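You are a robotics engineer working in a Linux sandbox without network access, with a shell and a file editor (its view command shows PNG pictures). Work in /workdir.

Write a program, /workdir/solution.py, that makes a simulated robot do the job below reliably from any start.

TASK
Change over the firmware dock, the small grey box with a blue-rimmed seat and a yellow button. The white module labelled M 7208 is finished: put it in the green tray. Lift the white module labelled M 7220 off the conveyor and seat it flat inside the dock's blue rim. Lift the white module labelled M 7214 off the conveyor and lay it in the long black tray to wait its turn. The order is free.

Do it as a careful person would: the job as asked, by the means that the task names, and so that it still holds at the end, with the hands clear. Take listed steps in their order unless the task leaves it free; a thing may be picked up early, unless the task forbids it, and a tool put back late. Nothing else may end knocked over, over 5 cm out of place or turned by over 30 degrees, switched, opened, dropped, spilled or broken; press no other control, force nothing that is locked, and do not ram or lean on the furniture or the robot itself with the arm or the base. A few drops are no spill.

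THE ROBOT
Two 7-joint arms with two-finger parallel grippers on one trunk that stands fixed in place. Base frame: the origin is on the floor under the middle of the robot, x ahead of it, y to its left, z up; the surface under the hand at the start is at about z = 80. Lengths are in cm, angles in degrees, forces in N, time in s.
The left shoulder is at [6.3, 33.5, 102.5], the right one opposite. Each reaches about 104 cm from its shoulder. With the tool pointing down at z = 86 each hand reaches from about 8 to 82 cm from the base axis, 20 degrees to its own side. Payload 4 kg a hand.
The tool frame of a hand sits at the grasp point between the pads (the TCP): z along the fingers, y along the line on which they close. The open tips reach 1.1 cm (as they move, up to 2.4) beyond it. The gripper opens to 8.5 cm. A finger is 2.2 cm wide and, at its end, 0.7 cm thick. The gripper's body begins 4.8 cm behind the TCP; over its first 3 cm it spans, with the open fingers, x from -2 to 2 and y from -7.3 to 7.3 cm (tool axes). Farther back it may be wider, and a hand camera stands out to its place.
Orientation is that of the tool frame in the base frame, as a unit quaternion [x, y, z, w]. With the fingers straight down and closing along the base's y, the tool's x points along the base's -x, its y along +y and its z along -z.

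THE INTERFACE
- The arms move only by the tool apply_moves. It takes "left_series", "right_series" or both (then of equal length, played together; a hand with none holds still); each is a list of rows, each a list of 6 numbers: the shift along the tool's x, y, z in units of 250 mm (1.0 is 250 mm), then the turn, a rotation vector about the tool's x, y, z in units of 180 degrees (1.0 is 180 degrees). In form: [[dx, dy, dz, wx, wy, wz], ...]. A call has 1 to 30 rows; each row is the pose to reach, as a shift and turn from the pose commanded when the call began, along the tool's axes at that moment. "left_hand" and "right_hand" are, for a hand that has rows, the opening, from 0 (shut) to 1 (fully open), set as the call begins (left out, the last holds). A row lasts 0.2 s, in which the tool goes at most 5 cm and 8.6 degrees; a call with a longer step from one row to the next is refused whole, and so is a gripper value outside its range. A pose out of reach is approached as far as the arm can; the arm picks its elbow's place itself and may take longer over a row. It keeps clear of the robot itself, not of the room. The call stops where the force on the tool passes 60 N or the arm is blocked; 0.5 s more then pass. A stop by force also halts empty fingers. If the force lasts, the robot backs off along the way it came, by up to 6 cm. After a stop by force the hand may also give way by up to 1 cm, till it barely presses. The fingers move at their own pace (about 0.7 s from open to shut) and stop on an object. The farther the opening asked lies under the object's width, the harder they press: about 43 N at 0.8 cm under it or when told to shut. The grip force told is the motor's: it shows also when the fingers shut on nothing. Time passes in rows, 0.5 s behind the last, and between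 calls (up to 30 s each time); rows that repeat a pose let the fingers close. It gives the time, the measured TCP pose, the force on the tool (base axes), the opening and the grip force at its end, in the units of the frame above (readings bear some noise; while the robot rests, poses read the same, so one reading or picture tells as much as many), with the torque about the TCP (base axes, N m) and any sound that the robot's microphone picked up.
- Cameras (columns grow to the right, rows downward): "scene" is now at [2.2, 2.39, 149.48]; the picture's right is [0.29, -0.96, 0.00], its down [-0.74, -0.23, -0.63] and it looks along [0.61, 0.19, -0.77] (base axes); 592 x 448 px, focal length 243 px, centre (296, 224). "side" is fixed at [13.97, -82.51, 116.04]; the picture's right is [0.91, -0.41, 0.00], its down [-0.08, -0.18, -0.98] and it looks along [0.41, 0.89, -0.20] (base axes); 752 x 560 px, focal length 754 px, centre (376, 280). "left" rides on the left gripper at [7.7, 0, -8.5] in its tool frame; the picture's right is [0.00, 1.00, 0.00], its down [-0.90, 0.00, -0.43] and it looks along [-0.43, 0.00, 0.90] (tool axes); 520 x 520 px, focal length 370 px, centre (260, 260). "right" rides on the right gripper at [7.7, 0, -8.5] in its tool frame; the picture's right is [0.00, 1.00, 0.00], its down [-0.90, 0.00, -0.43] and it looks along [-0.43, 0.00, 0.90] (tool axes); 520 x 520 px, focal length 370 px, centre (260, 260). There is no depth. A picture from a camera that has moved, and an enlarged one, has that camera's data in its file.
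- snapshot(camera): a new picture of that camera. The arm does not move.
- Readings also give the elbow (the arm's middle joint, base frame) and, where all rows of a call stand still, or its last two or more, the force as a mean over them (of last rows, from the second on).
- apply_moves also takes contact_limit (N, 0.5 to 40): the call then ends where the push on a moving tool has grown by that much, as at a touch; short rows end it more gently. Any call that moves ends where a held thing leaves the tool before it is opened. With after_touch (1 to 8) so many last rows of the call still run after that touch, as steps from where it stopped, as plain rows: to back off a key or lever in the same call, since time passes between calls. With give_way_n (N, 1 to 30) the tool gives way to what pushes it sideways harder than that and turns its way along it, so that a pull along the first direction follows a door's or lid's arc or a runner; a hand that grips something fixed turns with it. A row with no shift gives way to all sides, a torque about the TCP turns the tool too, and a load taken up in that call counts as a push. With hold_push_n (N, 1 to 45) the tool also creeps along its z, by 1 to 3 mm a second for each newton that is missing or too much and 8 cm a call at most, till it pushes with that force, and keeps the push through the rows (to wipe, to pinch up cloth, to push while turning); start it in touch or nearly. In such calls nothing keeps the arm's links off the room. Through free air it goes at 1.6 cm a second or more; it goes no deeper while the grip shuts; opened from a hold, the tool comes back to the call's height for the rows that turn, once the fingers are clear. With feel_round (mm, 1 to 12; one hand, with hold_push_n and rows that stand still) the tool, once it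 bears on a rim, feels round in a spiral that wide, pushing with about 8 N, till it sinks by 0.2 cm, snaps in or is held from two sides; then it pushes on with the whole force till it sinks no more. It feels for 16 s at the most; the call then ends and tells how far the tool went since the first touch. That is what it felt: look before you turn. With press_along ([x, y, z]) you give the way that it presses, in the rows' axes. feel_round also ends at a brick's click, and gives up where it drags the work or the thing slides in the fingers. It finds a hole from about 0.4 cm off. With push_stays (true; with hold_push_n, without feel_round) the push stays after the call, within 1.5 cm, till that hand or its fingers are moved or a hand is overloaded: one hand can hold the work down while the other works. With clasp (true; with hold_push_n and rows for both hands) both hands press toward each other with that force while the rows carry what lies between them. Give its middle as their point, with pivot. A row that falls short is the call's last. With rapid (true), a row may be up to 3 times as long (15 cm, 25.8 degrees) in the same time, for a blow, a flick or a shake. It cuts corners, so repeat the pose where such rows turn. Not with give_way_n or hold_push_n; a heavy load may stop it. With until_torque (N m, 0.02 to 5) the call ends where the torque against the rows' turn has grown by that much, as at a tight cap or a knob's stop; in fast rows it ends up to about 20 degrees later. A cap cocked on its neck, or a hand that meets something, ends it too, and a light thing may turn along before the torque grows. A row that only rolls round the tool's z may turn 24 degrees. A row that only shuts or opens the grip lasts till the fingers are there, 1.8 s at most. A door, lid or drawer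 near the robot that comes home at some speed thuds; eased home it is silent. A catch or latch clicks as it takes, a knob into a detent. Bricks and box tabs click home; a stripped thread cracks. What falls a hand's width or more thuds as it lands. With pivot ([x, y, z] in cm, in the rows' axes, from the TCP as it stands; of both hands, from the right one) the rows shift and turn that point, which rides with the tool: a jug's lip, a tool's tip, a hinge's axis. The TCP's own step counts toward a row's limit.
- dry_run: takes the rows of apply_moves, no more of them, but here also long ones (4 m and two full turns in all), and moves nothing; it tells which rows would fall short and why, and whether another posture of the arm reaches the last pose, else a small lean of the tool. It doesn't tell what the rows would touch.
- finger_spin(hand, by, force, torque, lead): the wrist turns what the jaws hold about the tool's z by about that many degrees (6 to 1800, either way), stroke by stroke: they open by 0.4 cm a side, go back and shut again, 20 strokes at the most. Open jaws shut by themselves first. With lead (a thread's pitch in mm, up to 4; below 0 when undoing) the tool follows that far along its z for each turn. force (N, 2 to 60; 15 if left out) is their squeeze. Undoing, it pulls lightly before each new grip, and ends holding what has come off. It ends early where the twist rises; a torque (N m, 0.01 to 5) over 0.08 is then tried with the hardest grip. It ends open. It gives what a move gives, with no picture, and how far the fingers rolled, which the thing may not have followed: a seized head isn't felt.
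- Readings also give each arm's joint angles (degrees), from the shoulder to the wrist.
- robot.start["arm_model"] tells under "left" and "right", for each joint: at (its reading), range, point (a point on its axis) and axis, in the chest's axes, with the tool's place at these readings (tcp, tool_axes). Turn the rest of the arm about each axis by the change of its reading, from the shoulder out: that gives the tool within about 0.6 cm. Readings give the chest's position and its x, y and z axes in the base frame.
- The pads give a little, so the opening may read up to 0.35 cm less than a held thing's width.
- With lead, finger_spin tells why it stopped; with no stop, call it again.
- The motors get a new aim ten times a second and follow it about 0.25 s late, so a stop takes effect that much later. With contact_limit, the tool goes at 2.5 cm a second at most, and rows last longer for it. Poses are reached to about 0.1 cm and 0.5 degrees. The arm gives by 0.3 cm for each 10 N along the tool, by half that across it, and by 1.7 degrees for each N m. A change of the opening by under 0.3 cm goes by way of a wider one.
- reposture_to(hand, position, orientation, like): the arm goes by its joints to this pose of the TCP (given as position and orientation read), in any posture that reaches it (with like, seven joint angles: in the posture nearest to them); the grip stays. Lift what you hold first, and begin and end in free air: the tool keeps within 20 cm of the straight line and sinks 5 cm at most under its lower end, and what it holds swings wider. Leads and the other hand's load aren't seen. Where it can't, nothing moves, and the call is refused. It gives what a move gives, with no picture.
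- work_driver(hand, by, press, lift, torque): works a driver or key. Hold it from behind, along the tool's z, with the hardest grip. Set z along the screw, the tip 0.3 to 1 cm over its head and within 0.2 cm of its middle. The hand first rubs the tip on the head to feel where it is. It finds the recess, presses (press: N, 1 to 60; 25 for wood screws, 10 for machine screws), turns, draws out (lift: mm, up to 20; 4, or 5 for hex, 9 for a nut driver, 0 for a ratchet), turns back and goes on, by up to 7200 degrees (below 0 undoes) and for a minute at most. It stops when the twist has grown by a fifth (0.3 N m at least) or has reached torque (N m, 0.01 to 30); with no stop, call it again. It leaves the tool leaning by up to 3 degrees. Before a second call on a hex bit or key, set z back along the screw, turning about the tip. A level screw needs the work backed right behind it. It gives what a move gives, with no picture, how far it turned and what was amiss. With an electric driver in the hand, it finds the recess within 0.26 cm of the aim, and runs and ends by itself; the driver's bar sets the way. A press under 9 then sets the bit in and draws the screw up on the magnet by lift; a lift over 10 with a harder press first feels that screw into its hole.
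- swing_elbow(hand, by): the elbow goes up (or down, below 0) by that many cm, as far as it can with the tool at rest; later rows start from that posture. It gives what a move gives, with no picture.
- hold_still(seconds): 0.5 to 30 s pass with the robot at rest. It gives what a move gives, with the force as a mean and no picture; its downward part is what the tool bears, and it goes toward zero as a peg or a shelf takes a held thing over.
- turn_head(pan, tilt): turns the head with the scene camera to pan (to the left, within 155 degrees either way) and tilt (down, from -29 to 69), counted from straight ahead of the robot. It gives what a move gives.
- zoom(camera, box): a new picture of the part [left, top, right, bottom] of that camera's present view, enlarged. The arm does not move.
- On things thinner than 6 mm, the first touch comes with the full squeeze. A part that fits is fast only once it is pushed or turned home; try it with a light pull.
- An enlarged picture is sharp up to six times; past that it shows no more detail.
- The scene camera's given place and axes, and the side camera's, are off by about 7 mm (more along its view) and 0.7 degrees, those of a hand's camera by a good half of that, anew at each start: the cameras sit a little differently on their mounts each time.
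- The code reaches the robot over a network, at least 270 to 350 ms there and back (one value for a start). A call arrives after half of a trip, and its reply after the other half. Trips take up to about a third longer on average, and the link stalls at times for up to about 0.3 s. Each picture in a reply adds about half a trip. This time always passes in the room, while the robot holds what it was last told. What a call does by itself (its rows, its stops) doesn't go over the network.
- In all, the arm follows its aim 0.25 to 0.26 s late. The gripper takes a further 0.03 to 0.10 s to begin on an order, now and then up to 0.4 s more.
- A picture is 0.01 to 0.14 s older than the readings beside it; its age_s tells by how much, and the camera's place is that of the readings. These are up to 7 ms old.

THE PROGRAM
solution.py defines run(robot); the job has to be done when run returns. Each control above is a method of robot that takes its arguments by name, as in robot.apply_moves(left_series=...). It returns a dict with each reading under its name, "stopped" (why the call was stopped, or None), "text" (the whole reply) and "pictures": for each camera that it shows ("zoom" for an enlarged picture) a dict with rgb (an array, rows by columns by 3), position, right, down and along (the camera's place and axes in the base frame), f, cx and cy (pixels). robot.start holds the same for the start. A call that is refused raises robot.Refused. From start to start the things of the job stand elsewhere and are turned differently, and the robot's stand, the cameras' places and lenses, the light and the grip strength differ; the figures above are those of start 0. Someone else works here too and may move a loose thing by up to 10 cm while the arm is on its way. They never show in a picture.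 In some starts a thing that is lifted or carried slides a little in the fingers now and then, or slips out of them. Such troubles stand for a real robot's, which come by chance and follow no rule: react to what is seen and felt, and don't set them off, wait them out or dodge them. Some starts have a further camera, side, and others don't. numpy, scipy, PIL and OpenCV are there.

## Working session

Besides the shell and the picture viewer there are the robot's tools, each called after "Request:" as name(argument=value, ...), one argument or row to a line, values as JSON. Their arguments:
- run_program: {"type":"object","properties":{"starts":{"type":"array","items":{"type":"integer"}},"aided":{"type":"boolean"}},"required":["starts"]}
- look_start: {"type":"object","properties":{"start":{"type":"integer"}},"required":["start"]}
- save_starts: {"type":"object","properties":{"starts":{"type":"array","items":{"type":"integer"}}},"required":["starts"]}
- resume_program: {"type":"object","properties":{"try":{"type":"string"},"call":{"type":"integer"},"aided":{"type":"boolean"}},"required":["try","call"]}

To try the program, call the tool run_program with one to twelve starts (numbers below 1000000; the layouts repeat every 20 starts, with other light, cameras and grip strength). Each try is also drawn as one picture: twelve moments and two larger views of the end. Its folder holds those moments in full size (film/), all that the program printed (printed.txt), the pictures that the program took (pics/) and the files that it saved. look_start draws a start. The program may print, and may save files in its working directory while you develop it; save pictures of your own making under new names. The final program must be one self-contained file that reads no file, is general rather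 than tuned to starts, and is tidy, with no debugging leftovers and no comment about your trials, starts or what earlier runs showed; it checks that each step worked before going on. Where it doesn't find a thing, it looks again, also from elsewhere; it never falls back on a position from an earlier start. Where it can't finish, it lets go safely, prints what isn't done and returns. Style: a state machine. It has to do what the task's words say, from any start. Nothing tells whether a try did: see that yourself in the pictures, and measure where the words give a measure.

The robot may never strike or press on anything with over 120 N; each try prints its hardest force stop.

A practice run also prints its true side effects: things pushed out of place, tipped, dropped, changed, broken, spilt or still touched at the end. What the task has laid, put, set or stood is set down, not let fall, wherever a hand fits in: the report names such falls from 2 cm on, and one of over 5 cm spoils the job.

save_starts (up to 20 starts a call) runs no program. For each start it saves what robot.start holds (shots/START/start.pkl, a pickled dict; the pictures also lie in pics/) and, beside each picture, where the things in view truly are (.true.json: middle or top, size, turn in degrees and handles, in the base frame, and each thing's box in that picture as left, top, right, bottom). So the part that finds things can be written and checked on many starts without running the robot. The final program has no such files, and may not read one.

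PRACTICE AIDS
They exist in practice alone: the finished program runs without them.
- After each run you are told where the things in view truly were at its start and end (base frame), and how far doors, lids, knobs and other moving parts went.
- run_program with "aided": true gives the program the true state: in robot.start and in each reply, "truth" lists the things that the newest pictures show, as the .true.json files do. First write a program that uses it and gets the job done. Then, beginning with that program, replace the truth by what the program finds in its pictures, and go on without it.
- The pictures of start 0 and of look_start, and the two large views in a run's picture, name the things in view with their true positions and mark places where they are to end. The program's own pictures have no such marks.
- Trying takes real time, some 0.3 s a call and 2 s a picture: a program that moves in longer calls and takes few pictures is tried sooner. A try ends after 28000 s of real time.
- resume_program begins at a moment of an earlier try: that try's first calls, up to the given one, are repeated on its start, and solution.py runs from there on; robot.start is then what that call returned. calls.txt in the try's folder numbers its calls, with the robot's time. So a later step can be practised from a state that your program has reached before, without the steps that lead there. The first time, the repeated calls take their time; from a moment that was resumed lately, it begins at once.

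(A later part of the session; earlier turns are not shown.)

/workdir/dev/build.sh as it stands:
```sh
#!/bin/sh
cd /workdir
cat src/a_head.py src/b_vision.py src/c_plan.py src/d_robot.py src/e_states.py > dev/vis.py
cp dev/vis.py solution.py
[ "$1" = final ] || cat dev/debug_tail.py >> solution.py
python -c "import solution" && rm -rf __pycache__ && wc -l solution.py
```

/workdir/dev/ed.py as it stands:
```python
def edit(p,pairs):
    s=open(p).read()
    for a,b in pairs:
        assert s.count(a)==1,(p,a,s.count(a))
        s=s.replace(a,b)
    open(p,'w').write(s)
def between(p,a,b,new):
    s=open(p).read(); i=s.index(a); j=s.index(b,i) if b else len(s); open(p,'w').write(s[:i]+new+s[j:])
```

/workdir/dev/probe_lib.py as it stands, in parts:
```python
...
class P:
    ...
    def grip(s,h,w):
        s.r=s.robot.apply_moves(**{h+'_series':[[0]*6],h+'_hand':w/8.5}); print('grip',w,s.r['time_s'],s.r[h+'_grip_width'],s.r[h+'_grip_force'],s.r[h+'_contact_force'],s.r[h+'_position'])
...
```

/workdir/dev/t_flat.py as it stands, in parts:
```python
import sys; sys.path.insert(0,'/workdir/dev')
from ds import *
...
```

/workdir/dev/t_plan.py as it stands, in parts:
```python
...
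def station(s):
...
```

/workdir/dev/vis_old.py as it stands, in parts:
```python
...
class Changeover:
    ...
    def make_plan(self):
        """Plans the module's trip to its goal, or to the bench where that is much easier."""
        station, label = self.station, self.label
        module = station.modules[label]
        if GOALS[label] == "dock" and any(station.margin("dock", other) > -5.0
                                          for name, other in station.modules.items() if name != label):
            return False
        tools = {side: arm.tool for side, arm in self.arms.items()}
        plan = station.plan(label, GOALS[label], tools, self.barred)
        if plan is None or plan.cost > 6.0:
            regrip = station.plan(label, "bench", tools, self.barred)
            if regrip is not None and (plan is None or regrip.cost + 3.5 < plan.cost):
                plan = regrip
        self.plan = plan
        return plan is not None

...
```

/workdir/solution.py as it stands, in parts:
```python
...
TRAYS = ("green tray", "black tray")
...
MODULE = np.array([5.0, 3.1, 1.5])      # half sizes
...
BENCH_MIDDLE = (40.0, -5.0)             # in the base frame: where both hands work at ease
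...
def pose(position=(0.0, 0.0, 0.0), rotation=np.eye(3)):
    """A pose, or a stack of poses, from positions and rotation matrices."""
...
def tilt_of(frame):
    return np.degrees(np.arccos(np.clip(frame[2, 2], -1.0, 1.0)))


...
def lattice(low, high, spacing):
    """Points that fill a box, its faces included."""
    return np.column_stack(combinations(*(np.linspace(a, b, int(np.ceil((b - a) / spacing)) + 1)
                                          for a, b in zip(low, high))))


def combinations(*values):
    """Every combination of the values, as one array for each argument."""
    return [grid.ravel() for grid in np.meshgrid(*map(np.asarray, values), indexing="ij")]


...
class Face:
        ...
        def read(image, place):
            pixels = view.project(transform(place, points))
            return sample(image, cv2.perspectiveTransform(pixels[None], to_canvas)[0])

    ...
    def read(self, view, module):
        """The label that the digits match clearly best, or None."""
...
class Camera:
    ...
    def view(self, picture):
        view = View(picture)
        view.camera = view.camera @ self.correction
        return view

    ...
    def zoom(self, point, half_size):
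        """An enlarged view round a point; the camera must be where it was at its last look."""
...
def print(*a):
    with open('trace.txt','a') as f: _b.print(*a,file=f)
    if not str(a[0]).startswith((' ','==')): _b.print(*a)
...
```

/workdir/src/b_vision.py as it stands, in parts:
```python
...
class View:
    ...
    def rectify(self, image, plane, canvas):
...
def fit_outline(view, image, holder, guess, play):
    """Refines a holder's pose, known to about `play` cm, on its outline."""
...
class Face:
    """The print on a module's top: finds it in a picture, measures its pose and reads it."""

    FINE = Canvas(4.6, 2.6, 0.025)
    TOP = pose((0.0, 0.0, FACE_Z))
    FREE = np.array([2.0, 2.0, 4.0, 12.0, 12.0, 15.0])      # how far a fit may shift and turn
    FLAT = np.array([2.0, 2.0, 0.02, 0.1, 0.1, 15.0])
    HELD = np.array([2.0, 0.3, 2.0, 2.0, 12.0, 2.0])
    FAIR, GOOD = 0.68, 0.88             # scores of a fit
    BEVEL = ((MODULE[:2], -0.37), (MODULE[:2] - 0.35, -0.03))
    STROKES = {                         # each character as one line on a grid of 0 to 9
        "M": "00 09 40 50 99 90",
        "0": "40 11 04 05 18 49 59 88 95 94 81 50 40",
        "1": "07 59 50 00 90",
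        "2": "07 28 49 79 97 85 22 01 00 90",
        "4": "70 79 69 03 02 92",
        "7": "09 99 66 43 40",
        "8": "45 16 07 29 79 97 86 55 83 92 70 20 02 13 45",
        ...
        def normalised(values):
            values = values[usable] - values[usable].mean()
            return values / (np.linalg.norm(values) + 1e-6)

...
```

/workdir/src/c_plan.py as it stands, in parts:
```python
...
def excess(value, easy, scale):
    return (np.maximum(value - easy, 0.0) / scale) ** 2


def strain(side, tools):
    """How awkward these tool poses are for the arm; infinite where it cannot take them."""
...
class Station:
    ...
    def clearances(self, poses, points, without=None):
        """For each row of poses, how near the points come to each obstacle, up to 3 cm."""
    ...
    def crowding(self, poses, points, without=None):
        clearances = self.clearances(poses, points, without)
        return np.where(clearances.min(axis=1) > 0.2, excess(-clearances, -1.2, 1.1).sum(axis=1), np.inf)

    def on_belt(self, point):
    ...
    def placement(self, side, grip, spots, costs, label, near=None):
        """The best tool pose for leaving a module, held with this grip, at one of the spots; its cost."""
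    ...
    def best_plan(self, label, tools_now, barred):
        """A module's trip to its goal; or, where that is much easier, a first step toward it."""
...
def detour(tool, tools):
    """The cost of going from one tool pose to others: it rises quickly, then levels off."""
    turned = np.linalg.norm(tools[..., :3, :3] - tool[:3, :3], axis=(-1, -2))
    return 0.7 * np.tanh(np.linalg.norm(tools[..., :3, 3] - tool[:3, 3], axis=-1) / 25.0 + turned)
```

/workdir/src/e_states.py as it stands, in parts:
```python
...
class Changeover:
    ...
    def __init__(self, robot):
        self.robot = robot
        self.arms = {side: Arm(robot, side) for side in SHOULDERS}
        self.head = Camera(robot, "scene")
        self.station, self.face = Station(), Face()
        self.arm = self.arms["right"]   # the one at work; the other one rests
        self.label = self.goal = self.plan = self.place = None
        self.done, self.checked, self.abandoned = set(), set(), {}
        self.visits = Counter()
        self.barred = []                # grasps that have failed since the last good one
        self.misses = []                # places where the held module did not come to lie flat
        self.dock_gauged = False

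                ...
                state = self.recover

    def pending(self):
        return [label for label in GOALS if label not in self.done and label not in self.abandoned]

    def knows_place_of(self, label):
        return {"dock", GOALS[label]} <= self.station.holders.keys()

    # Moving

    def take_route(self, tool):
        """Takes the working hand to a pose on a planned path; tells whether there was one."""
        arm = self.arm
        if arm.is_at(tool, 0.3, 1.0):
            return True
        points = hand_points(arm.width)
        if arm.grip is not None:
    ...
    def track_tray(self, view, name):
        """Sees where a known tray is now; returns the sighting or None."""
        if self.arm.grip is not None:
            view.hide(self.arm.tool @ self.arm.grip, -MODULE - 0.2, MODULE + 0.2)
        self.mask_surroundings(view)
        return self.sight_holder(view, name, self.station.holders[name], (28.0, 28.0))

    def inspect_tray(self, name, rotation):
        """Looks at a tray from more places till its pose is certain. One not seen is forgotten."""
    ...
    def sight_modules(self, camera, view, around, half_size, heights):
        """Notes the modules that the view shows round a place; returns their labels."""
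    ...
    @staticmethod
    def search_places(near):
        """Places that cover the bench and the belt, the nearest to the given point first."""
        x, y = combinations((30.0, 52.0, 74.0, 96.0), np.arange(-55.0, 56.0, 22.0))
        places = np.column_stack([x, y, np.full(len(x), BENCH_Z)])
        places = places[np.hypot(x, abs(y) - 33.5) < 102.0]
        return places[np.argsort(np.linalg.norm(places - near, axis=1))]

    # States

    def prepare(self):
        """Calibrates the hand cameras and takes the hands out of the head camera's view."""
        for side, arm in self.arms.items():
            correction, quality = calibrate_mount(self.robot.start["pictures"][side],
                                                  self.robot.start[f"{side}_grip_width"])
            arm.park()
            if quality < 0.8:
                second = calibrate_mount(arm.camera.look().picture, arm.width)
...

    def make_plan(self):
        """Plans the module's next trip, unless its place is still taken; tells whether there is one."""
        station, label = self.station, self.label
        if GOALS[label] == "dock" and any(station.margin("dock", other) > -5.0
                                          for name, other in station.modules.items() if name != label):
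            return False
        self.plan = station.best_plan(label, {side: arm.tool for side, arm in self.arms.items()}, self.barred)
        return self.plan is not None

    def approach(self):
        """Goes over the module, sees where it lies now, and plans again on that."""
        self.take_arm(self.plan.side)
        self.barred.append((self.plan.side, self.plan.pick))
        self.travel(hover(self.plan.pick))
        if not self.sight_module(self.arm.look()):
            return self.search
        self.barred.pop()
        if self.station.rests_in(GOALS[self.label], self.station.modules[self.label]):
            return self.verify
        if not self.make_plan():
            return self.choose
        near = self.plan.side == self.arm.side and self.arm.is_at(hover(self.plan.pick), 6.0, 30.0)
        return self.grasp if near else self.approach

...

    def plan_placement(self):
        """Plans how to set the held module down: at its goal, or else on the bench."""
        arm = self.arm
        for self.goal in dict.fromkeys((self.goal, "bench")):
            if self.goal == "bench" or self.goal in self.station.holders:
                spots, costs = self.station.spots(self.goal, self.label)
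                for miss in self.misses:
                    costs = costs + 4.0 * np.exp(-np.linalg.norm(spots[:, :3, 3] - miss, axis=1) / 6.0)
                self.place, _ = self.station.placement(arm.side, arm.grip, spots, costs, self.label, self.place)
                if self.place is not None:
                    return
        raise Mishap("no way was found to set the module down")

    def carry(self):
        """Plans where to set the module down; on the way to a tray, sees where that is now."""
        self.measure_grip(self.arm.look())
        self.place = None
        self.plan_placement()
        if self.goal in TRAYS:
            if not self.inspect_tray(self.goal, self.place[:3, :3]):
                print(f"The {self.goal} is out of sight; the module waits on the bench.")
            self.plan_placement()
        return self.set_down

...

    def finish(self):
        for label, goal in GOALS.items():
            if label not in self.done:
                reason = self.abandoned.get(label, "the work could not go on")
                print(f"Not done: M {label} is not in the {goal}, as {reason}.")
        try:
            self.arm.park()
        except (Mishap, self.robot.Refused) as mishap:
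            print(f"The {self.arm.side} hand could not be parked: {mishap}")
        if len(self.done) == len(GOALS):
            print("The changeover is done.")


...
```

```bash
cd /workdir; python dev/summ.py runs/011_*; r=011_start4; grep -B6 -A30 "Setback: the module has slipped" runs/$r/trace.txt | grep -v "face fit" | grep "^==\|held thing\|sight_modules\|Setback" | cut -c1-200 | head -60; grep "sight_holder" runs/011_start0/trace.txt | head -12 | cut -c1-200
```

```text
011_start0 R R SEARCH SEARCH a G[08>g r c3.6 0,25 k0] w6.19 S v a G[20>d l c4.2 0,52 k0] w6.20 S v a G[14>b l c1.5 0,15 k0] touch a G[14>b l c2.0 0,25 k0] w6.21 S v F
011_start2 a G[08>g l c3.2 0,25 k0] w6.20 R S v a G[20>b l c3.5 0,58 k-0] w6.18 S a G[20>d r c2.8 0,-0 k0] w6.22 S v a G[14>b r c4.1 0,45 k0] w6.23 R S R a G[14>b l c0.8 0,-0 k0] touch a SEARCH a G[14>b r c0.9 0,15 k0] w6.22 S v F
011_start4 SEARCH SEARCH a G[08>g r c2.5 0,15 k0] w6.20 S S S S S S S S !the module has slipped ! RECOVER SEARCH a G[08>g r c1.3 0,15 k0] w6.20 S S S S S S S S !the module has slipped ! RECOVER SEARCH a G[08>g r c1.3 0,15 k0] w6.17 touch !the module has slipped ! RECOVER SEARCH a G[08>g r c1.3 0,15 k0] w6.21 S S S S ABANDON a G[20>d r c4.1 0,45 k0] w6.21 touch !the module has slipped ! RECOVER SEARCH a G[20>d r c4.0 0,45 k0] w6.20 S v a G[14>b l c1.1 0,25 k-0] w6.21 S v F
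   [135] apply_moves t=373.6 right n=5 [ 41.92 -25.84  88.41] [89.6  0.1 16. ] w=5.03 F=[-0.1, 0.5, 0.1] j=[-18  23 -21 117 -12  42  98] e=141 heard: thud | stopped in row 5 (right hand): the held thi
Setback: the module has slipped out of the fingers
== recover 7208 bench
== search 7208 bench
   sight_modules {'7208': '(41.95 -26.66 81.50 yaw -90.4 tilt 0.0)'} 7.8s
== choose 7208 bench
== gauge_dock 7208 bench
== choose 7208 bench
== approach 7208 bench
   sight_modules {'7208': '(41.96 -26.71 81.50 yaw -90.3 tilt 0.0)'} 2.7s
== grasp 7208 bench
Setback: the module has slipped out of the fingers
== recover 7208 bench
== search 7208 bench
   sight_modules {'7208': '(42.14 -26.48 81.50 yaw -90.5 tilt 0.0)'} 10.2s
== choose 7208 bench
== gauge_dock 7208 bench
== choose 7208 bench
== approach 7208 bench
   sight_modules {'7208': '(42.17 -26.51 81.50 yaw -90.3 tilt 0.0)'} 2.2s
== grasp 7208 bench
   [268] apply_moves t=627.4 right n=8 [ 42.2  -28.28  91.62] [89.7 -0.1 15. ] w=5.04 F=[0.2, -0.4, 0.2] j=[-33  22 -36 113  -3  48  91] e=142 stopped in row 8 (right hand): the held thing left the to
Setback: the module has slipped out of the fingers
== recover 7208 green tray
== search 7208 green tray
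   sight_modules {'7208': '(42.67 -26.86 81.50 yaw -93.9 tilt 0.0)'} 8.4s
== choose 7208 green tray
== approach 7208 green tray
   sight_modules {'7208': '(42.71 -26.90 81.50 yaw -93.8 tilt 0.0)'} 3.5s
== grasp 7208 green tray
== carry 7208 green tray
   [346] apply_moves t=777.3 right n=8 [ 82.74  -1.88 100.15] [12.7 -0.  45.2] w=5.03 F=[0.7, 0.0, 1.7] j=[ 28  48   6  59   9  30 -19] e=131 stopped in row 8 (right hand): the held thing left the too
Setback: the module has slipped out of the fingers
== recover 7220 dock
== search 7220 dock
   sight_modules {'7220': '(86.07 -1.25 91.50 yaw -167.1 tilt 0.0)', '7214': '(79.95 10.93 91.50 yaw 154.0 tilt 0.0)'} 7.2s
== choose 7220 dock
== approach 7220 dock
   sight_modules {'7220': '(85.99 -1.30 91.50 yaw -166.9 tilt 0.0)', '7214': '(79.88 10.90 91.50 yaw 153.6 tilt 0.0)'} 1.6s
== grasp 7220 dock
   sight_holder dock None None 0.4s
   sight_holder dock (np.float64(14.0), np.float64(21.5), np.float64(0.0)) (55.18 -25.58 0.00 yaw -90.0 tilt 0.0) 0.5s
   sight_holder green tray None None 1.1s
   sight_holder black tray (np.float64(11.5), np.float64(46.0), np.float64(12.0)) (42.64 -11.35 0.00 yaw 5.6 tilt 0.0) 1.2s
   sight_holder green tray None None 1.0s
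   sight_holder green tray (np.float64(3.0), np.float64(10.5), np.float64(0.0)) (29.39 41.71 0.00 yaw -15.6 tilt 0.0) 1.5s
   sight_holder dock (np.float64(14.0), np.float64(22.0), np.float64(0.0)) (55.08 -25.50 0.00 yaw -89.8 tilt 0.0) 0.5s
   sight_holder green tray (np.float64(13.0), np.float64(18.5), np.float64(0.0)) (29.00 41.45 0.00 yaw 74.4 tilt 0.0) 1.8s
   sight_holder green tray (np.float64(13.0), np.float64(16.5), np.float64(0.0)) (29.01 41.45 0.00 yaw 74.6 tilt 0.0) 1.0s
   sight_holder green tray (np.float64(24.5), np.float64(17.0), np.float64(0.0)) (28.99 41.43 0.00 yaw 74.5 tilt 0.0) 1.6s
   sight_holder black tray (np.float64(11.5), np.float64(5.0), np.float64(2.0)) (41.34 -11.42 0.00 yaw 5.5 tilt 0.0) 1.2s
   sight_holder black tray (np.float64(11.5), np.float64(11.0), np.float64(1.5)) (41.33 -11.43 0.00 yaw 5.5 tilt 0.0) 1.3s
```

```bash
cd /workdir; dev/build.sh final; python - <<'E'
import ast,re,collections
src=open('solution.py').read(); t=ast.parse(src)
names=collections.Counter(re.findall(r'[A-Za-z_]\w*',src))
defs=set()
for n in ast.walk(t):
    if isinstance(n,(ast.FunctionDef,ast.ClassDef)): defs.add(n.name)
    if isinstance(n,ast.Name) and isinstance(n.ctx,ast.Store): defs.add(n.id)
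    if isinstance(n,ast.Attribute) and isinstance(n.ctx,ast.Store): defs.add(n.attr)
    if isinstance(n,ast.arg): defs.add(n.arg)
    if isinstance(n,ast.alias): defs.add(n.name)
print('once:',[d for d in defs if names[d]<2])
for f in ast.walk(t):
    if isinstance(f,ast.FunctionDef):
        st={n.id for n in ast.walk(f) if isinstance(n,ast.Name) and isinstance(n.ctx,ast.Store)}|{a.arg for a in f.args.args}
        ld={n.id for n in ast.walk(f) if isinstance(n,ast.Name) and isinstance(n.ctx,ast.Load)}
        u=st-ld-{'_','self'}
        if u: print('unused in',f.name,u)
for i,l in enumerate(src.split('\n'),1):
    if len(l)>104: print(i,len(l),l.strip()[:150])
E
grep -n -i "start \|trial\|debug\|earlier\|run [0-9]\|todo\|open(" solution.py | cut -c1-140
```

```text
1642 solution.py
once: ['numpy']
396 106 evidence = view.rectify(np.clip((image - threshold) / 0.1, -1.0, 1.0) * view.clear, plane, canvas)
445 108 best = max((fit_outline(view, image, holder, guess, 1.3) for guess in guesses), key=score, default=None)
545 111 template = normalised(np.where(vents, np.clip(gains[0] / (gains[1] + 1e-6), 0.1, 1.5), 1.0) * template)
552 112 for sigma, play, contrast in ((0.3, 0.3, np.inf), (0.22, 1.0, 5.0), (0.16, 0.4, 5.0), (0.1, 0.15, 5.0)):
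609 111 propped = module[2, 3] - MODULE[2] - floor > 0.55 + 0.07 * doubt or tilt_of(module) > 4.5 + 0.3 * doubt
757 105 return pose(grip[:3, 3] * (1.0, 0.0, 1.0), np.column_stack([along, across, np.cross(along, across)]))
824 105 return np.where(clearances.min(axis=1) > 0.2, excess(-clearances, -1.2, 1.1).sum(axis=1), np.inf)
867 107 costs = (2.0 * ease + self.crowding(spots, lattice((-2.5, -4.9, 0.0), (2.5, 4.9, 1.5), 1.3), label)
881 108 x, y, yaw = combinations(np.arange(-60, 20, 4.0), np.arange(-25, 1, 4.0), np.arange(0, 360, 30))
898 106 """The best tool pose for leaving a module, held with this grip, at one of the spots; its cost."""
919 105 costs = grasp_costs + strain(side, ways[:, [0, 2, 3]]).max(axis=1) + detour(tool, ways[:, 0])
963 105 cost = np.minimum(strain(side, path), 15.0).mean() + 10.0 * jumps + 0.1 * len(path) + arc
1375 105 self.sight_modules(self.head, self.head.zoom(place, zoomed), place, searched, [place[2]])
1386 107 if sighting is not None and sighting.ends > 10.0 and sighting.sides > 15.0 and distance < 25.0:
1423 110 self.plan = station.best_plan(label, {side: arm.tool for side, arm in self.arms.items()}, self.barred)
1486 112 self.place, _ = self.station.placement(arm.side, arm.grip, spots, costs, self.label, self.place)
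1546 113 if goal in TRAYS and not (self.track_tray(view, goal) or self.inspect_tray(goal, self.arm.tool[:3, :3])):
717:    """Poses from start to end: on a straight line, or with the wrist circling the shoulder.
1048:            start = poses[-1]
1053:            poses += [start @ nudge(change * k / count) for k in range(1, count + 1)]
```

```bash
cd /workdir; cat > /tmp/e6.py <<'E'
import sys; sys.path.insert(0,'/workdir/dev')
from ed import *
edit('/workdir/src/b_vision.py',[
('''        evidence = view.rectify(np.clip((image - threshold) / 0.1, -1.0, 1.0) * view.clear, plane, canvas)
''','''        evidence = np.clip((image - threshold) / 0.1, -1.0, 1.0) * view.clear
        evidence = view.rectify(evidence, plane, canvas)
'''),
('''    best = max((fit_outline(view, image, holder, guess, 1.3) for guess in guesses), key=score, default=None)
''','''    sightings = [fit_outline(view, image, holder, guess, 1.3) for guess in guesses]
    best = max(sightings, key=score, default=None)
'''),
('''        template = normalised(np.where(vents, np.clip(gains[0] / (gains[1] + 1e-6), 0.1, 1.5), 1.0) * template)
''','''        paleness = np.clip(gains[0] / (gains[1] + 1e-6), 0.1, 1.5)
        template = normalised(np.where(vents, paleness, 1.0) * template)
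'''),
('''        for sigma, play, contrast in ((0.3, 0.3, np.inf), (0.22, 1.0, 5.0), (0.16, 0.4, 5.0), (0.1, 0.15, 5.0)):
''','''        for sigma, play, contrast in self.STAGES:
'''),
('''    BEVEL = (''','''    STAGES = (                          # of a fit: blur, play of the edges and their least contrast
        (0.3, 0.3, np.inf), (0.22, 1.0, 5.0), (0.16, 0.4, 5.0), (0.1, 0.15, 5.0))
    BEVEL = ('''),
('''        propped = module[2, 3] - MODULE[2] - floor > 0.55 + 0.07 * doubt or tilt_of(module) > 4.5 + 0.3 * doubt
''','''        propped = (module[2, 3] - MODULE[2] - floor > 0.55 + 0.07 * doubt
                   or tilt_of(module) > 4.5 + 0.3 * doubt)
'''),
])
edit('/workdir/src/c_plan.py',[
('''    return pose(grip[:3, 3] * (1.0, 0.0, 1.0), np.column_stack([along, across, np.cross(along, across)]))
''','''    axes = np.column_stack([along, across, np.cross(along, across)])
    return pose(grip[:3, 3] * (1.0, 0.0, 1.0), axes)
'''),
('''        clearances = self.clearances(poses, points, without)
        return np.where(clearances.min(axis=1) > 0.2, excess(-clearances, -1.2, 1.1).sum(axis=1), np.inf)
''','''        """The cost of coming near to obstacles; infinite where the points all but touch one."""
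        room = self.clearances(poses, points, without)
        return np.where(room.min(axis=1) > 0.2, excess(-room, -1.2, 1.1).sum(axis=1), np.inf)
'''),
('''        costs = (2.0 * ease + self.crowding(spots, lattice((-2.5, -4.9, 0.0), (2.5, 4.9, 1.5), 1.3), label)
                 + np.hypot(x, y) / 15.0 + abs(yaw) / 90.0
''','''        fingers = lattice((-2.5, -4.9, 0.0), (2.5, 4.9, 1.5), 1.3)
        costs = (2.0 * ease + self.crowding(spots, fingers, label) + np.hypot(x, y) / 15.0 + abs(yaw) / 90.0
'''),
('''        costs = (2.0 * ease + self.crowding(spots, fingers, label) + np.hypot(x, y) / 15.0 + abs(yaw) / 90.0
                 + np.hypot(*(spots[:, :2, 3] - BENCH_MIDDLE).T) / 50.0)
''','''        costs = (2.0 * ease + self.crowding(spots, fingers, label) + np.hypot(x, y) / 15.0
                 + abs(yaw) / 90.0 + np.hypot(*(spots[:, :2, 3] - BENCH_MIDDLE).T) / 50.0)
'''),
('''combinations(np.arange(-60, 20, 4.0), np.arange(-25, 1, 4.0), np.arange(0, 360, 30))''','''combinations(range(-60, 20, 4), range(-25, 1, 4), range(0, 360, 30))'''),
('''        """The best tool pose for leaving a module, held with this grip, at one of the spots; its cost."""
''','''        """The best tool pose for leaving a module, held so, at one of the spots; and its cost."""
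'''),
('''            costs = grasp_costs + strain(side, ways[:, [0, 2, 3]]).max(axis=1) + detour(tool, ways[:, 0])
''','''            costs = grasp_costs + detour(tool, ways[:, 0])
            costs += strain(side, ways[:, [0, 2, 3]]).max(axis=1)
'''),
('''                cost = np.minimum(strain(side, path), 15.0).mean() + 10.0 * jumps + 0.1 * len(path) + arc
                found.append((cost, path))
''','''                effort = np.minimum(strain(side, path), 15.0).mean()
                found.append((effort + 10.0 * jumps + 0.1 * len(path) + arc, path))
'''),
])
edit('/workdir/src/e_states.py',[
('''                self.sight_modules(self.head, self.head.zoom(place, zoomed), place, searched, [place[2]])
''','''                close = self.head.zoom(place, zoomed)
                self.sight_modules(self.head, close, place, searched, [place[2]])
'''),
('''            if sighting is not None and sighting.ends > 10.0 and sighting.sides > 15.0 and distance < 25.0:
''','''            if sighting and sighting.ends > 10.0 and sighting.sides > 15.0 and distance < 25.0:
'''),
('''        self.plan = station.best_plan(label, {side: arm.tool for side, arm in self.arms.items()}, self.barred)
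''','''        tools = {side: arm.tool for side, arm in self.arms.items()}
        self.plan = station.best_plan(label, tools, self.barred)
'''),
('''        arm = self.arm
        for self.goal in dict.fromkeys((self.goal, "bench")):
            if self.goal == "bench" or self.goal in self.station.holders:
                spots, costs = self.station.spots(self.goal, self.label)
''','''        arm, station = self.arm, self.station
        for self.goal in dict.fromkeys((self.goal, "bench")):
            if self.goal == "bench" or self.goal in station.holders:
                spots, costs = station.spots(self.goal, self.label)
'''),
('''self.place, _ = self.station.placement(''','''self.place, _ = station.placement('''),
('''        if goal in TRAYS and not (self.track_tray(view, goal) or self.inspect_tray(goal, self.arm.tool[:3, :3])):
            return self.survey
''','''        if goal in TRAYS and not self.track_tray(view, goal):
            if not self.inspect_tray(goal, self.arm.tool[:3, :3]):
                return self.survey
'''),
('''    def finish(self):
''','''    def finish(self):
        """Tells what is done and what is not, and leaves the hands clear."""
'''),
])
# make_plan and plan_placement are helpers, not states
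p='/workdir/src/e_states.py'; s=open(p).read()
def cut(s,a,b):
    i=s.index(a); j=s.index(b,i); return s[:i]+s[j:],s[i:j]
s,mp=cut(s,'    def make_plan(self)','    def approach(self)')
s,pp=cut(s,'    def plan_placement(self)','    def carry(self)')
s,pe=cut(s,'    def pending(self)','    # Moving')
s=s.replace('    # States\n','    # Planning\n\n'+pe+mp+pp+'    # States\n'); open(p,'w').write(s)
E
python /tmp/e6.py; dev/build.sh final; sed -n '/^class Changeover/,$p' solution.py | sed -n '1,45p;160,260p'; timeout 300 python dev/t_plan.py 1 9 2>&1 | tail -8
```

```text
1657 solution.py
class Changeover:
    """Each state is a method that does one step, checks it, and returns the next state.

    prepare -> survey -> gauge_dock -> choose, then for each module
    approach -> grasp -> carry -> set_down -> release -> verify -> choose,
    and, when nothing is left to choose, final_check -> finish. A module that cannot be grasped
    squarely leads to slide, one that cannot be got at to look_closer, one that is not where it
    was to search, a step that goes wrong to recover, and too many tries to abandon.
    """

    def __init__(self, robot):
        self.robot = robot
        self.arms = {side: Arm(robot, side) for side in SHOULDERS}
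        self.head = Camera(robot, "scene")
        self.station, self.face = Station(), Face()
        self.arm = self.arms["right"]   # the one at work; the other one rests
        self.label = self.goal = self.plan = self.place = None
        self.done, self.checked, self.abandoned = set(), set(), {}
        self.visits = Counter()
        self.barred = []                # grasps that have failed since the last good one
        self.misses = []                # places where the held module did not come to lie flat
        self.dock_gauged = False

    def run(self):
        state = self.prepare
        while state is not None:
            self.visits[state.__name__, self.label] += 1
            if self.visits[state.__name__, self.label] > MOST_VISITS and state != self.choose:
                state = self.abandon
            try:
                state = state()
            except (Mishap, self.robot.Refused) as mishap:
                print(f"Setback: {mishap}")
                state = self.recover

    # Moving

    def take_route(self, tool):
        """Takes the working hand to a pose on a planned path; tells whether there was one."""
        arm = self.arm
        if arm.is_at(tool, 0.3, 1.0):
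            return True
        points = hand_points(arm.width)
        if arm.grip is not None:
            points = np.concatenate([points, transform(arm.grip, module_points())])
                if label is None or label in seen or label in self.done - {self.label}:
                    continue
                seen.add(label)
                known = self.station.modules.get(label)
                if camera is not self.head or known is None or gap(known, module)[0] > 3.5:
                    self.station.modules[label] = module
        return seen

    def sight_module(self, view):
        """Sees with the hand's camera where the module at hand lies; tells whether it was seen."""
        expected = self.station.modules[self.label][:3, 3]
        return self.label in self.sight_modules(self.arm.camera, view, expected, 14.0, [expected[2]])

    def measure_grip(self, view):
        """Sees whether the module has slid in the fingers; returns its pose."""
        arm = self.arm
        module = self.face.find_again(view, arm.tool @ arm.grip, Face.HELD)
        if module is not None:
            arm.grip = squared(np.linalg.inv(arm.tool) @ module)
        else:
            arm.update(self.robot.hold_still(seconds=1.0))
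            arm.check_hold()
        return arm.tool @ arm.grip

    @staticmethod
    def search_places(near):
        """Places that cover the bench and the belt, the nearest to the given point first."""
        x, y = combinations((30.0, 52.0, 74.0, 96.0), np.arange(-55.0, 56.0, 22.0))
        places = np.column_stack([x, y, np.full(len(x), BENCH_Z)])
        places = places[np.hypot(x, abs(y) - 33.5) < 102.0]
        return places[np.argsort(np.linalg.norm(places - near, axis=1))]

    # Planning

    def pending(self):
        return [label for label in GOALS if label not in self.done and label not in self.abandoned]

    def knows_place_of(self, label):
        return {"dock", GOALS[label]} <= self.station.holders.keys()

    def make_plan(self):
        """Plans the module's next trip, unless its place is still taken; tells whether there is one."""
        station, label = self.station, self.label
        if GOALS[label] == "dock" and any(station.margin("dock", other) > -5.0
                                          for name, other in station.modules.items() if name != label):
            return False
        tools = {side: arm.tool for side, arm in self.arms.items()}
        self.plan = station.best_plan(label, tools, self.barred)
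        return self.plan is not None

    def plan_placement(self):
        """Plans how to set the held module down: at its goal, or else on the bench."""
        arm, station = self.arm, self.station
        for self.goal in dict.fromkeys((self.goal, "bench")):
            if self.goal == "bench" or self.goal in station.holders:
                spots, costs = station.spots(self.goal, self.label)
                for miss in self.misses:
                    costs = costs + 4.0 * np.exp(-np.linalg.norm(spots[:, :3, 3] - miss, axis=1) / 6.0)
                self.place, _ = station.placement(arm.side, arm.grip, spots, costs, self.label, self.place)
                if self.place is not None:
                    return
        raise Mishap("no way was found to set the module down")

    # States

    def prepare(self):
        """Calibrates the hand cameras and takes the hands out of the head camera's view."""
        for side, arm in self.arms.items():
            correction, quality = calibrate_mount(self.robot.start["pictures"][side],
                                                  self.robot.start[f"{side}_grip_width"])
            arm.park()
            if quality < 0.8:
                second = calibrate_mount(arm.camera.look().picture, arm.width)
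                correction, _ = max((correction, quality), second, key=lambda result: result[1])
            arm.camera.correction = correction
        return self.survey

    def survey(self):
        """Finds the dock and the trays, from more sides till all are found; then the modules."""
        station, middle = self.station, np.r_[BENCH_MIDDLE, BENCH_Z]

        def by_head():
            self.arm.park()
            for pan, tilt in HEAD_POSES:
                self.robot.turn_head(pan=pan, tilt=tilt)
                yield self.head.look(), level(48.0, 0.0, BENCH_Z), (38.0, 72.0)

        def by_hand():
            for place, view in self.sweep_with_hands(self.search_places(middle)[:12]):
                yield view, level(*place), (30.0, 30.0)

        for view, around, half_size in itertools.chain(by_head(), by_hand(), by_head()):
            if "dock" in station.holders or self.sight_holder(view, "dock", around, half_size):
                self.mask_surroundings(view)
                for name in HOLDERS.keys() - station.holders.keys():
                    self.sight_holder(view, name, around, half_size)
            if len(station.holders) == len(HOLDERS):
                break
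        for label in self.pending():
            if not self.knows_place_of(label):
                self.abandoned[label] = "its place was not found"
1 [71.1  3. ] 98 dock:r c6.5 l52 d70 3s
1 [71.1  3. ] 98       black:l c3.0 l35 d65 2s
1 [91.  20.8] -157 bench:l c4.6 l45 d67 15s > dock:r c3.8 l25 d48 4s
1 [91.  20.8] -157       black:l c3.8 l45 d68 1s
9 [87.3 -2.9] 79 aside:r c8.4 l58 d68 k-20 r0 by [0. 0.] -60 9s > dock:r c4.8 l45 d65 1s
9 [87.3 -2.9] 79       aside:r c8.4 l58 d68 k-20 r0 by [0. 0.] -60 9s > black:r c3.6 l45 d65 1s
9 [80.9 16.1] -124 dock:r c5.3 l52 d67 1s
9 [80.9 16.1] -124       black:r c4.2 l52 d67 1s
```

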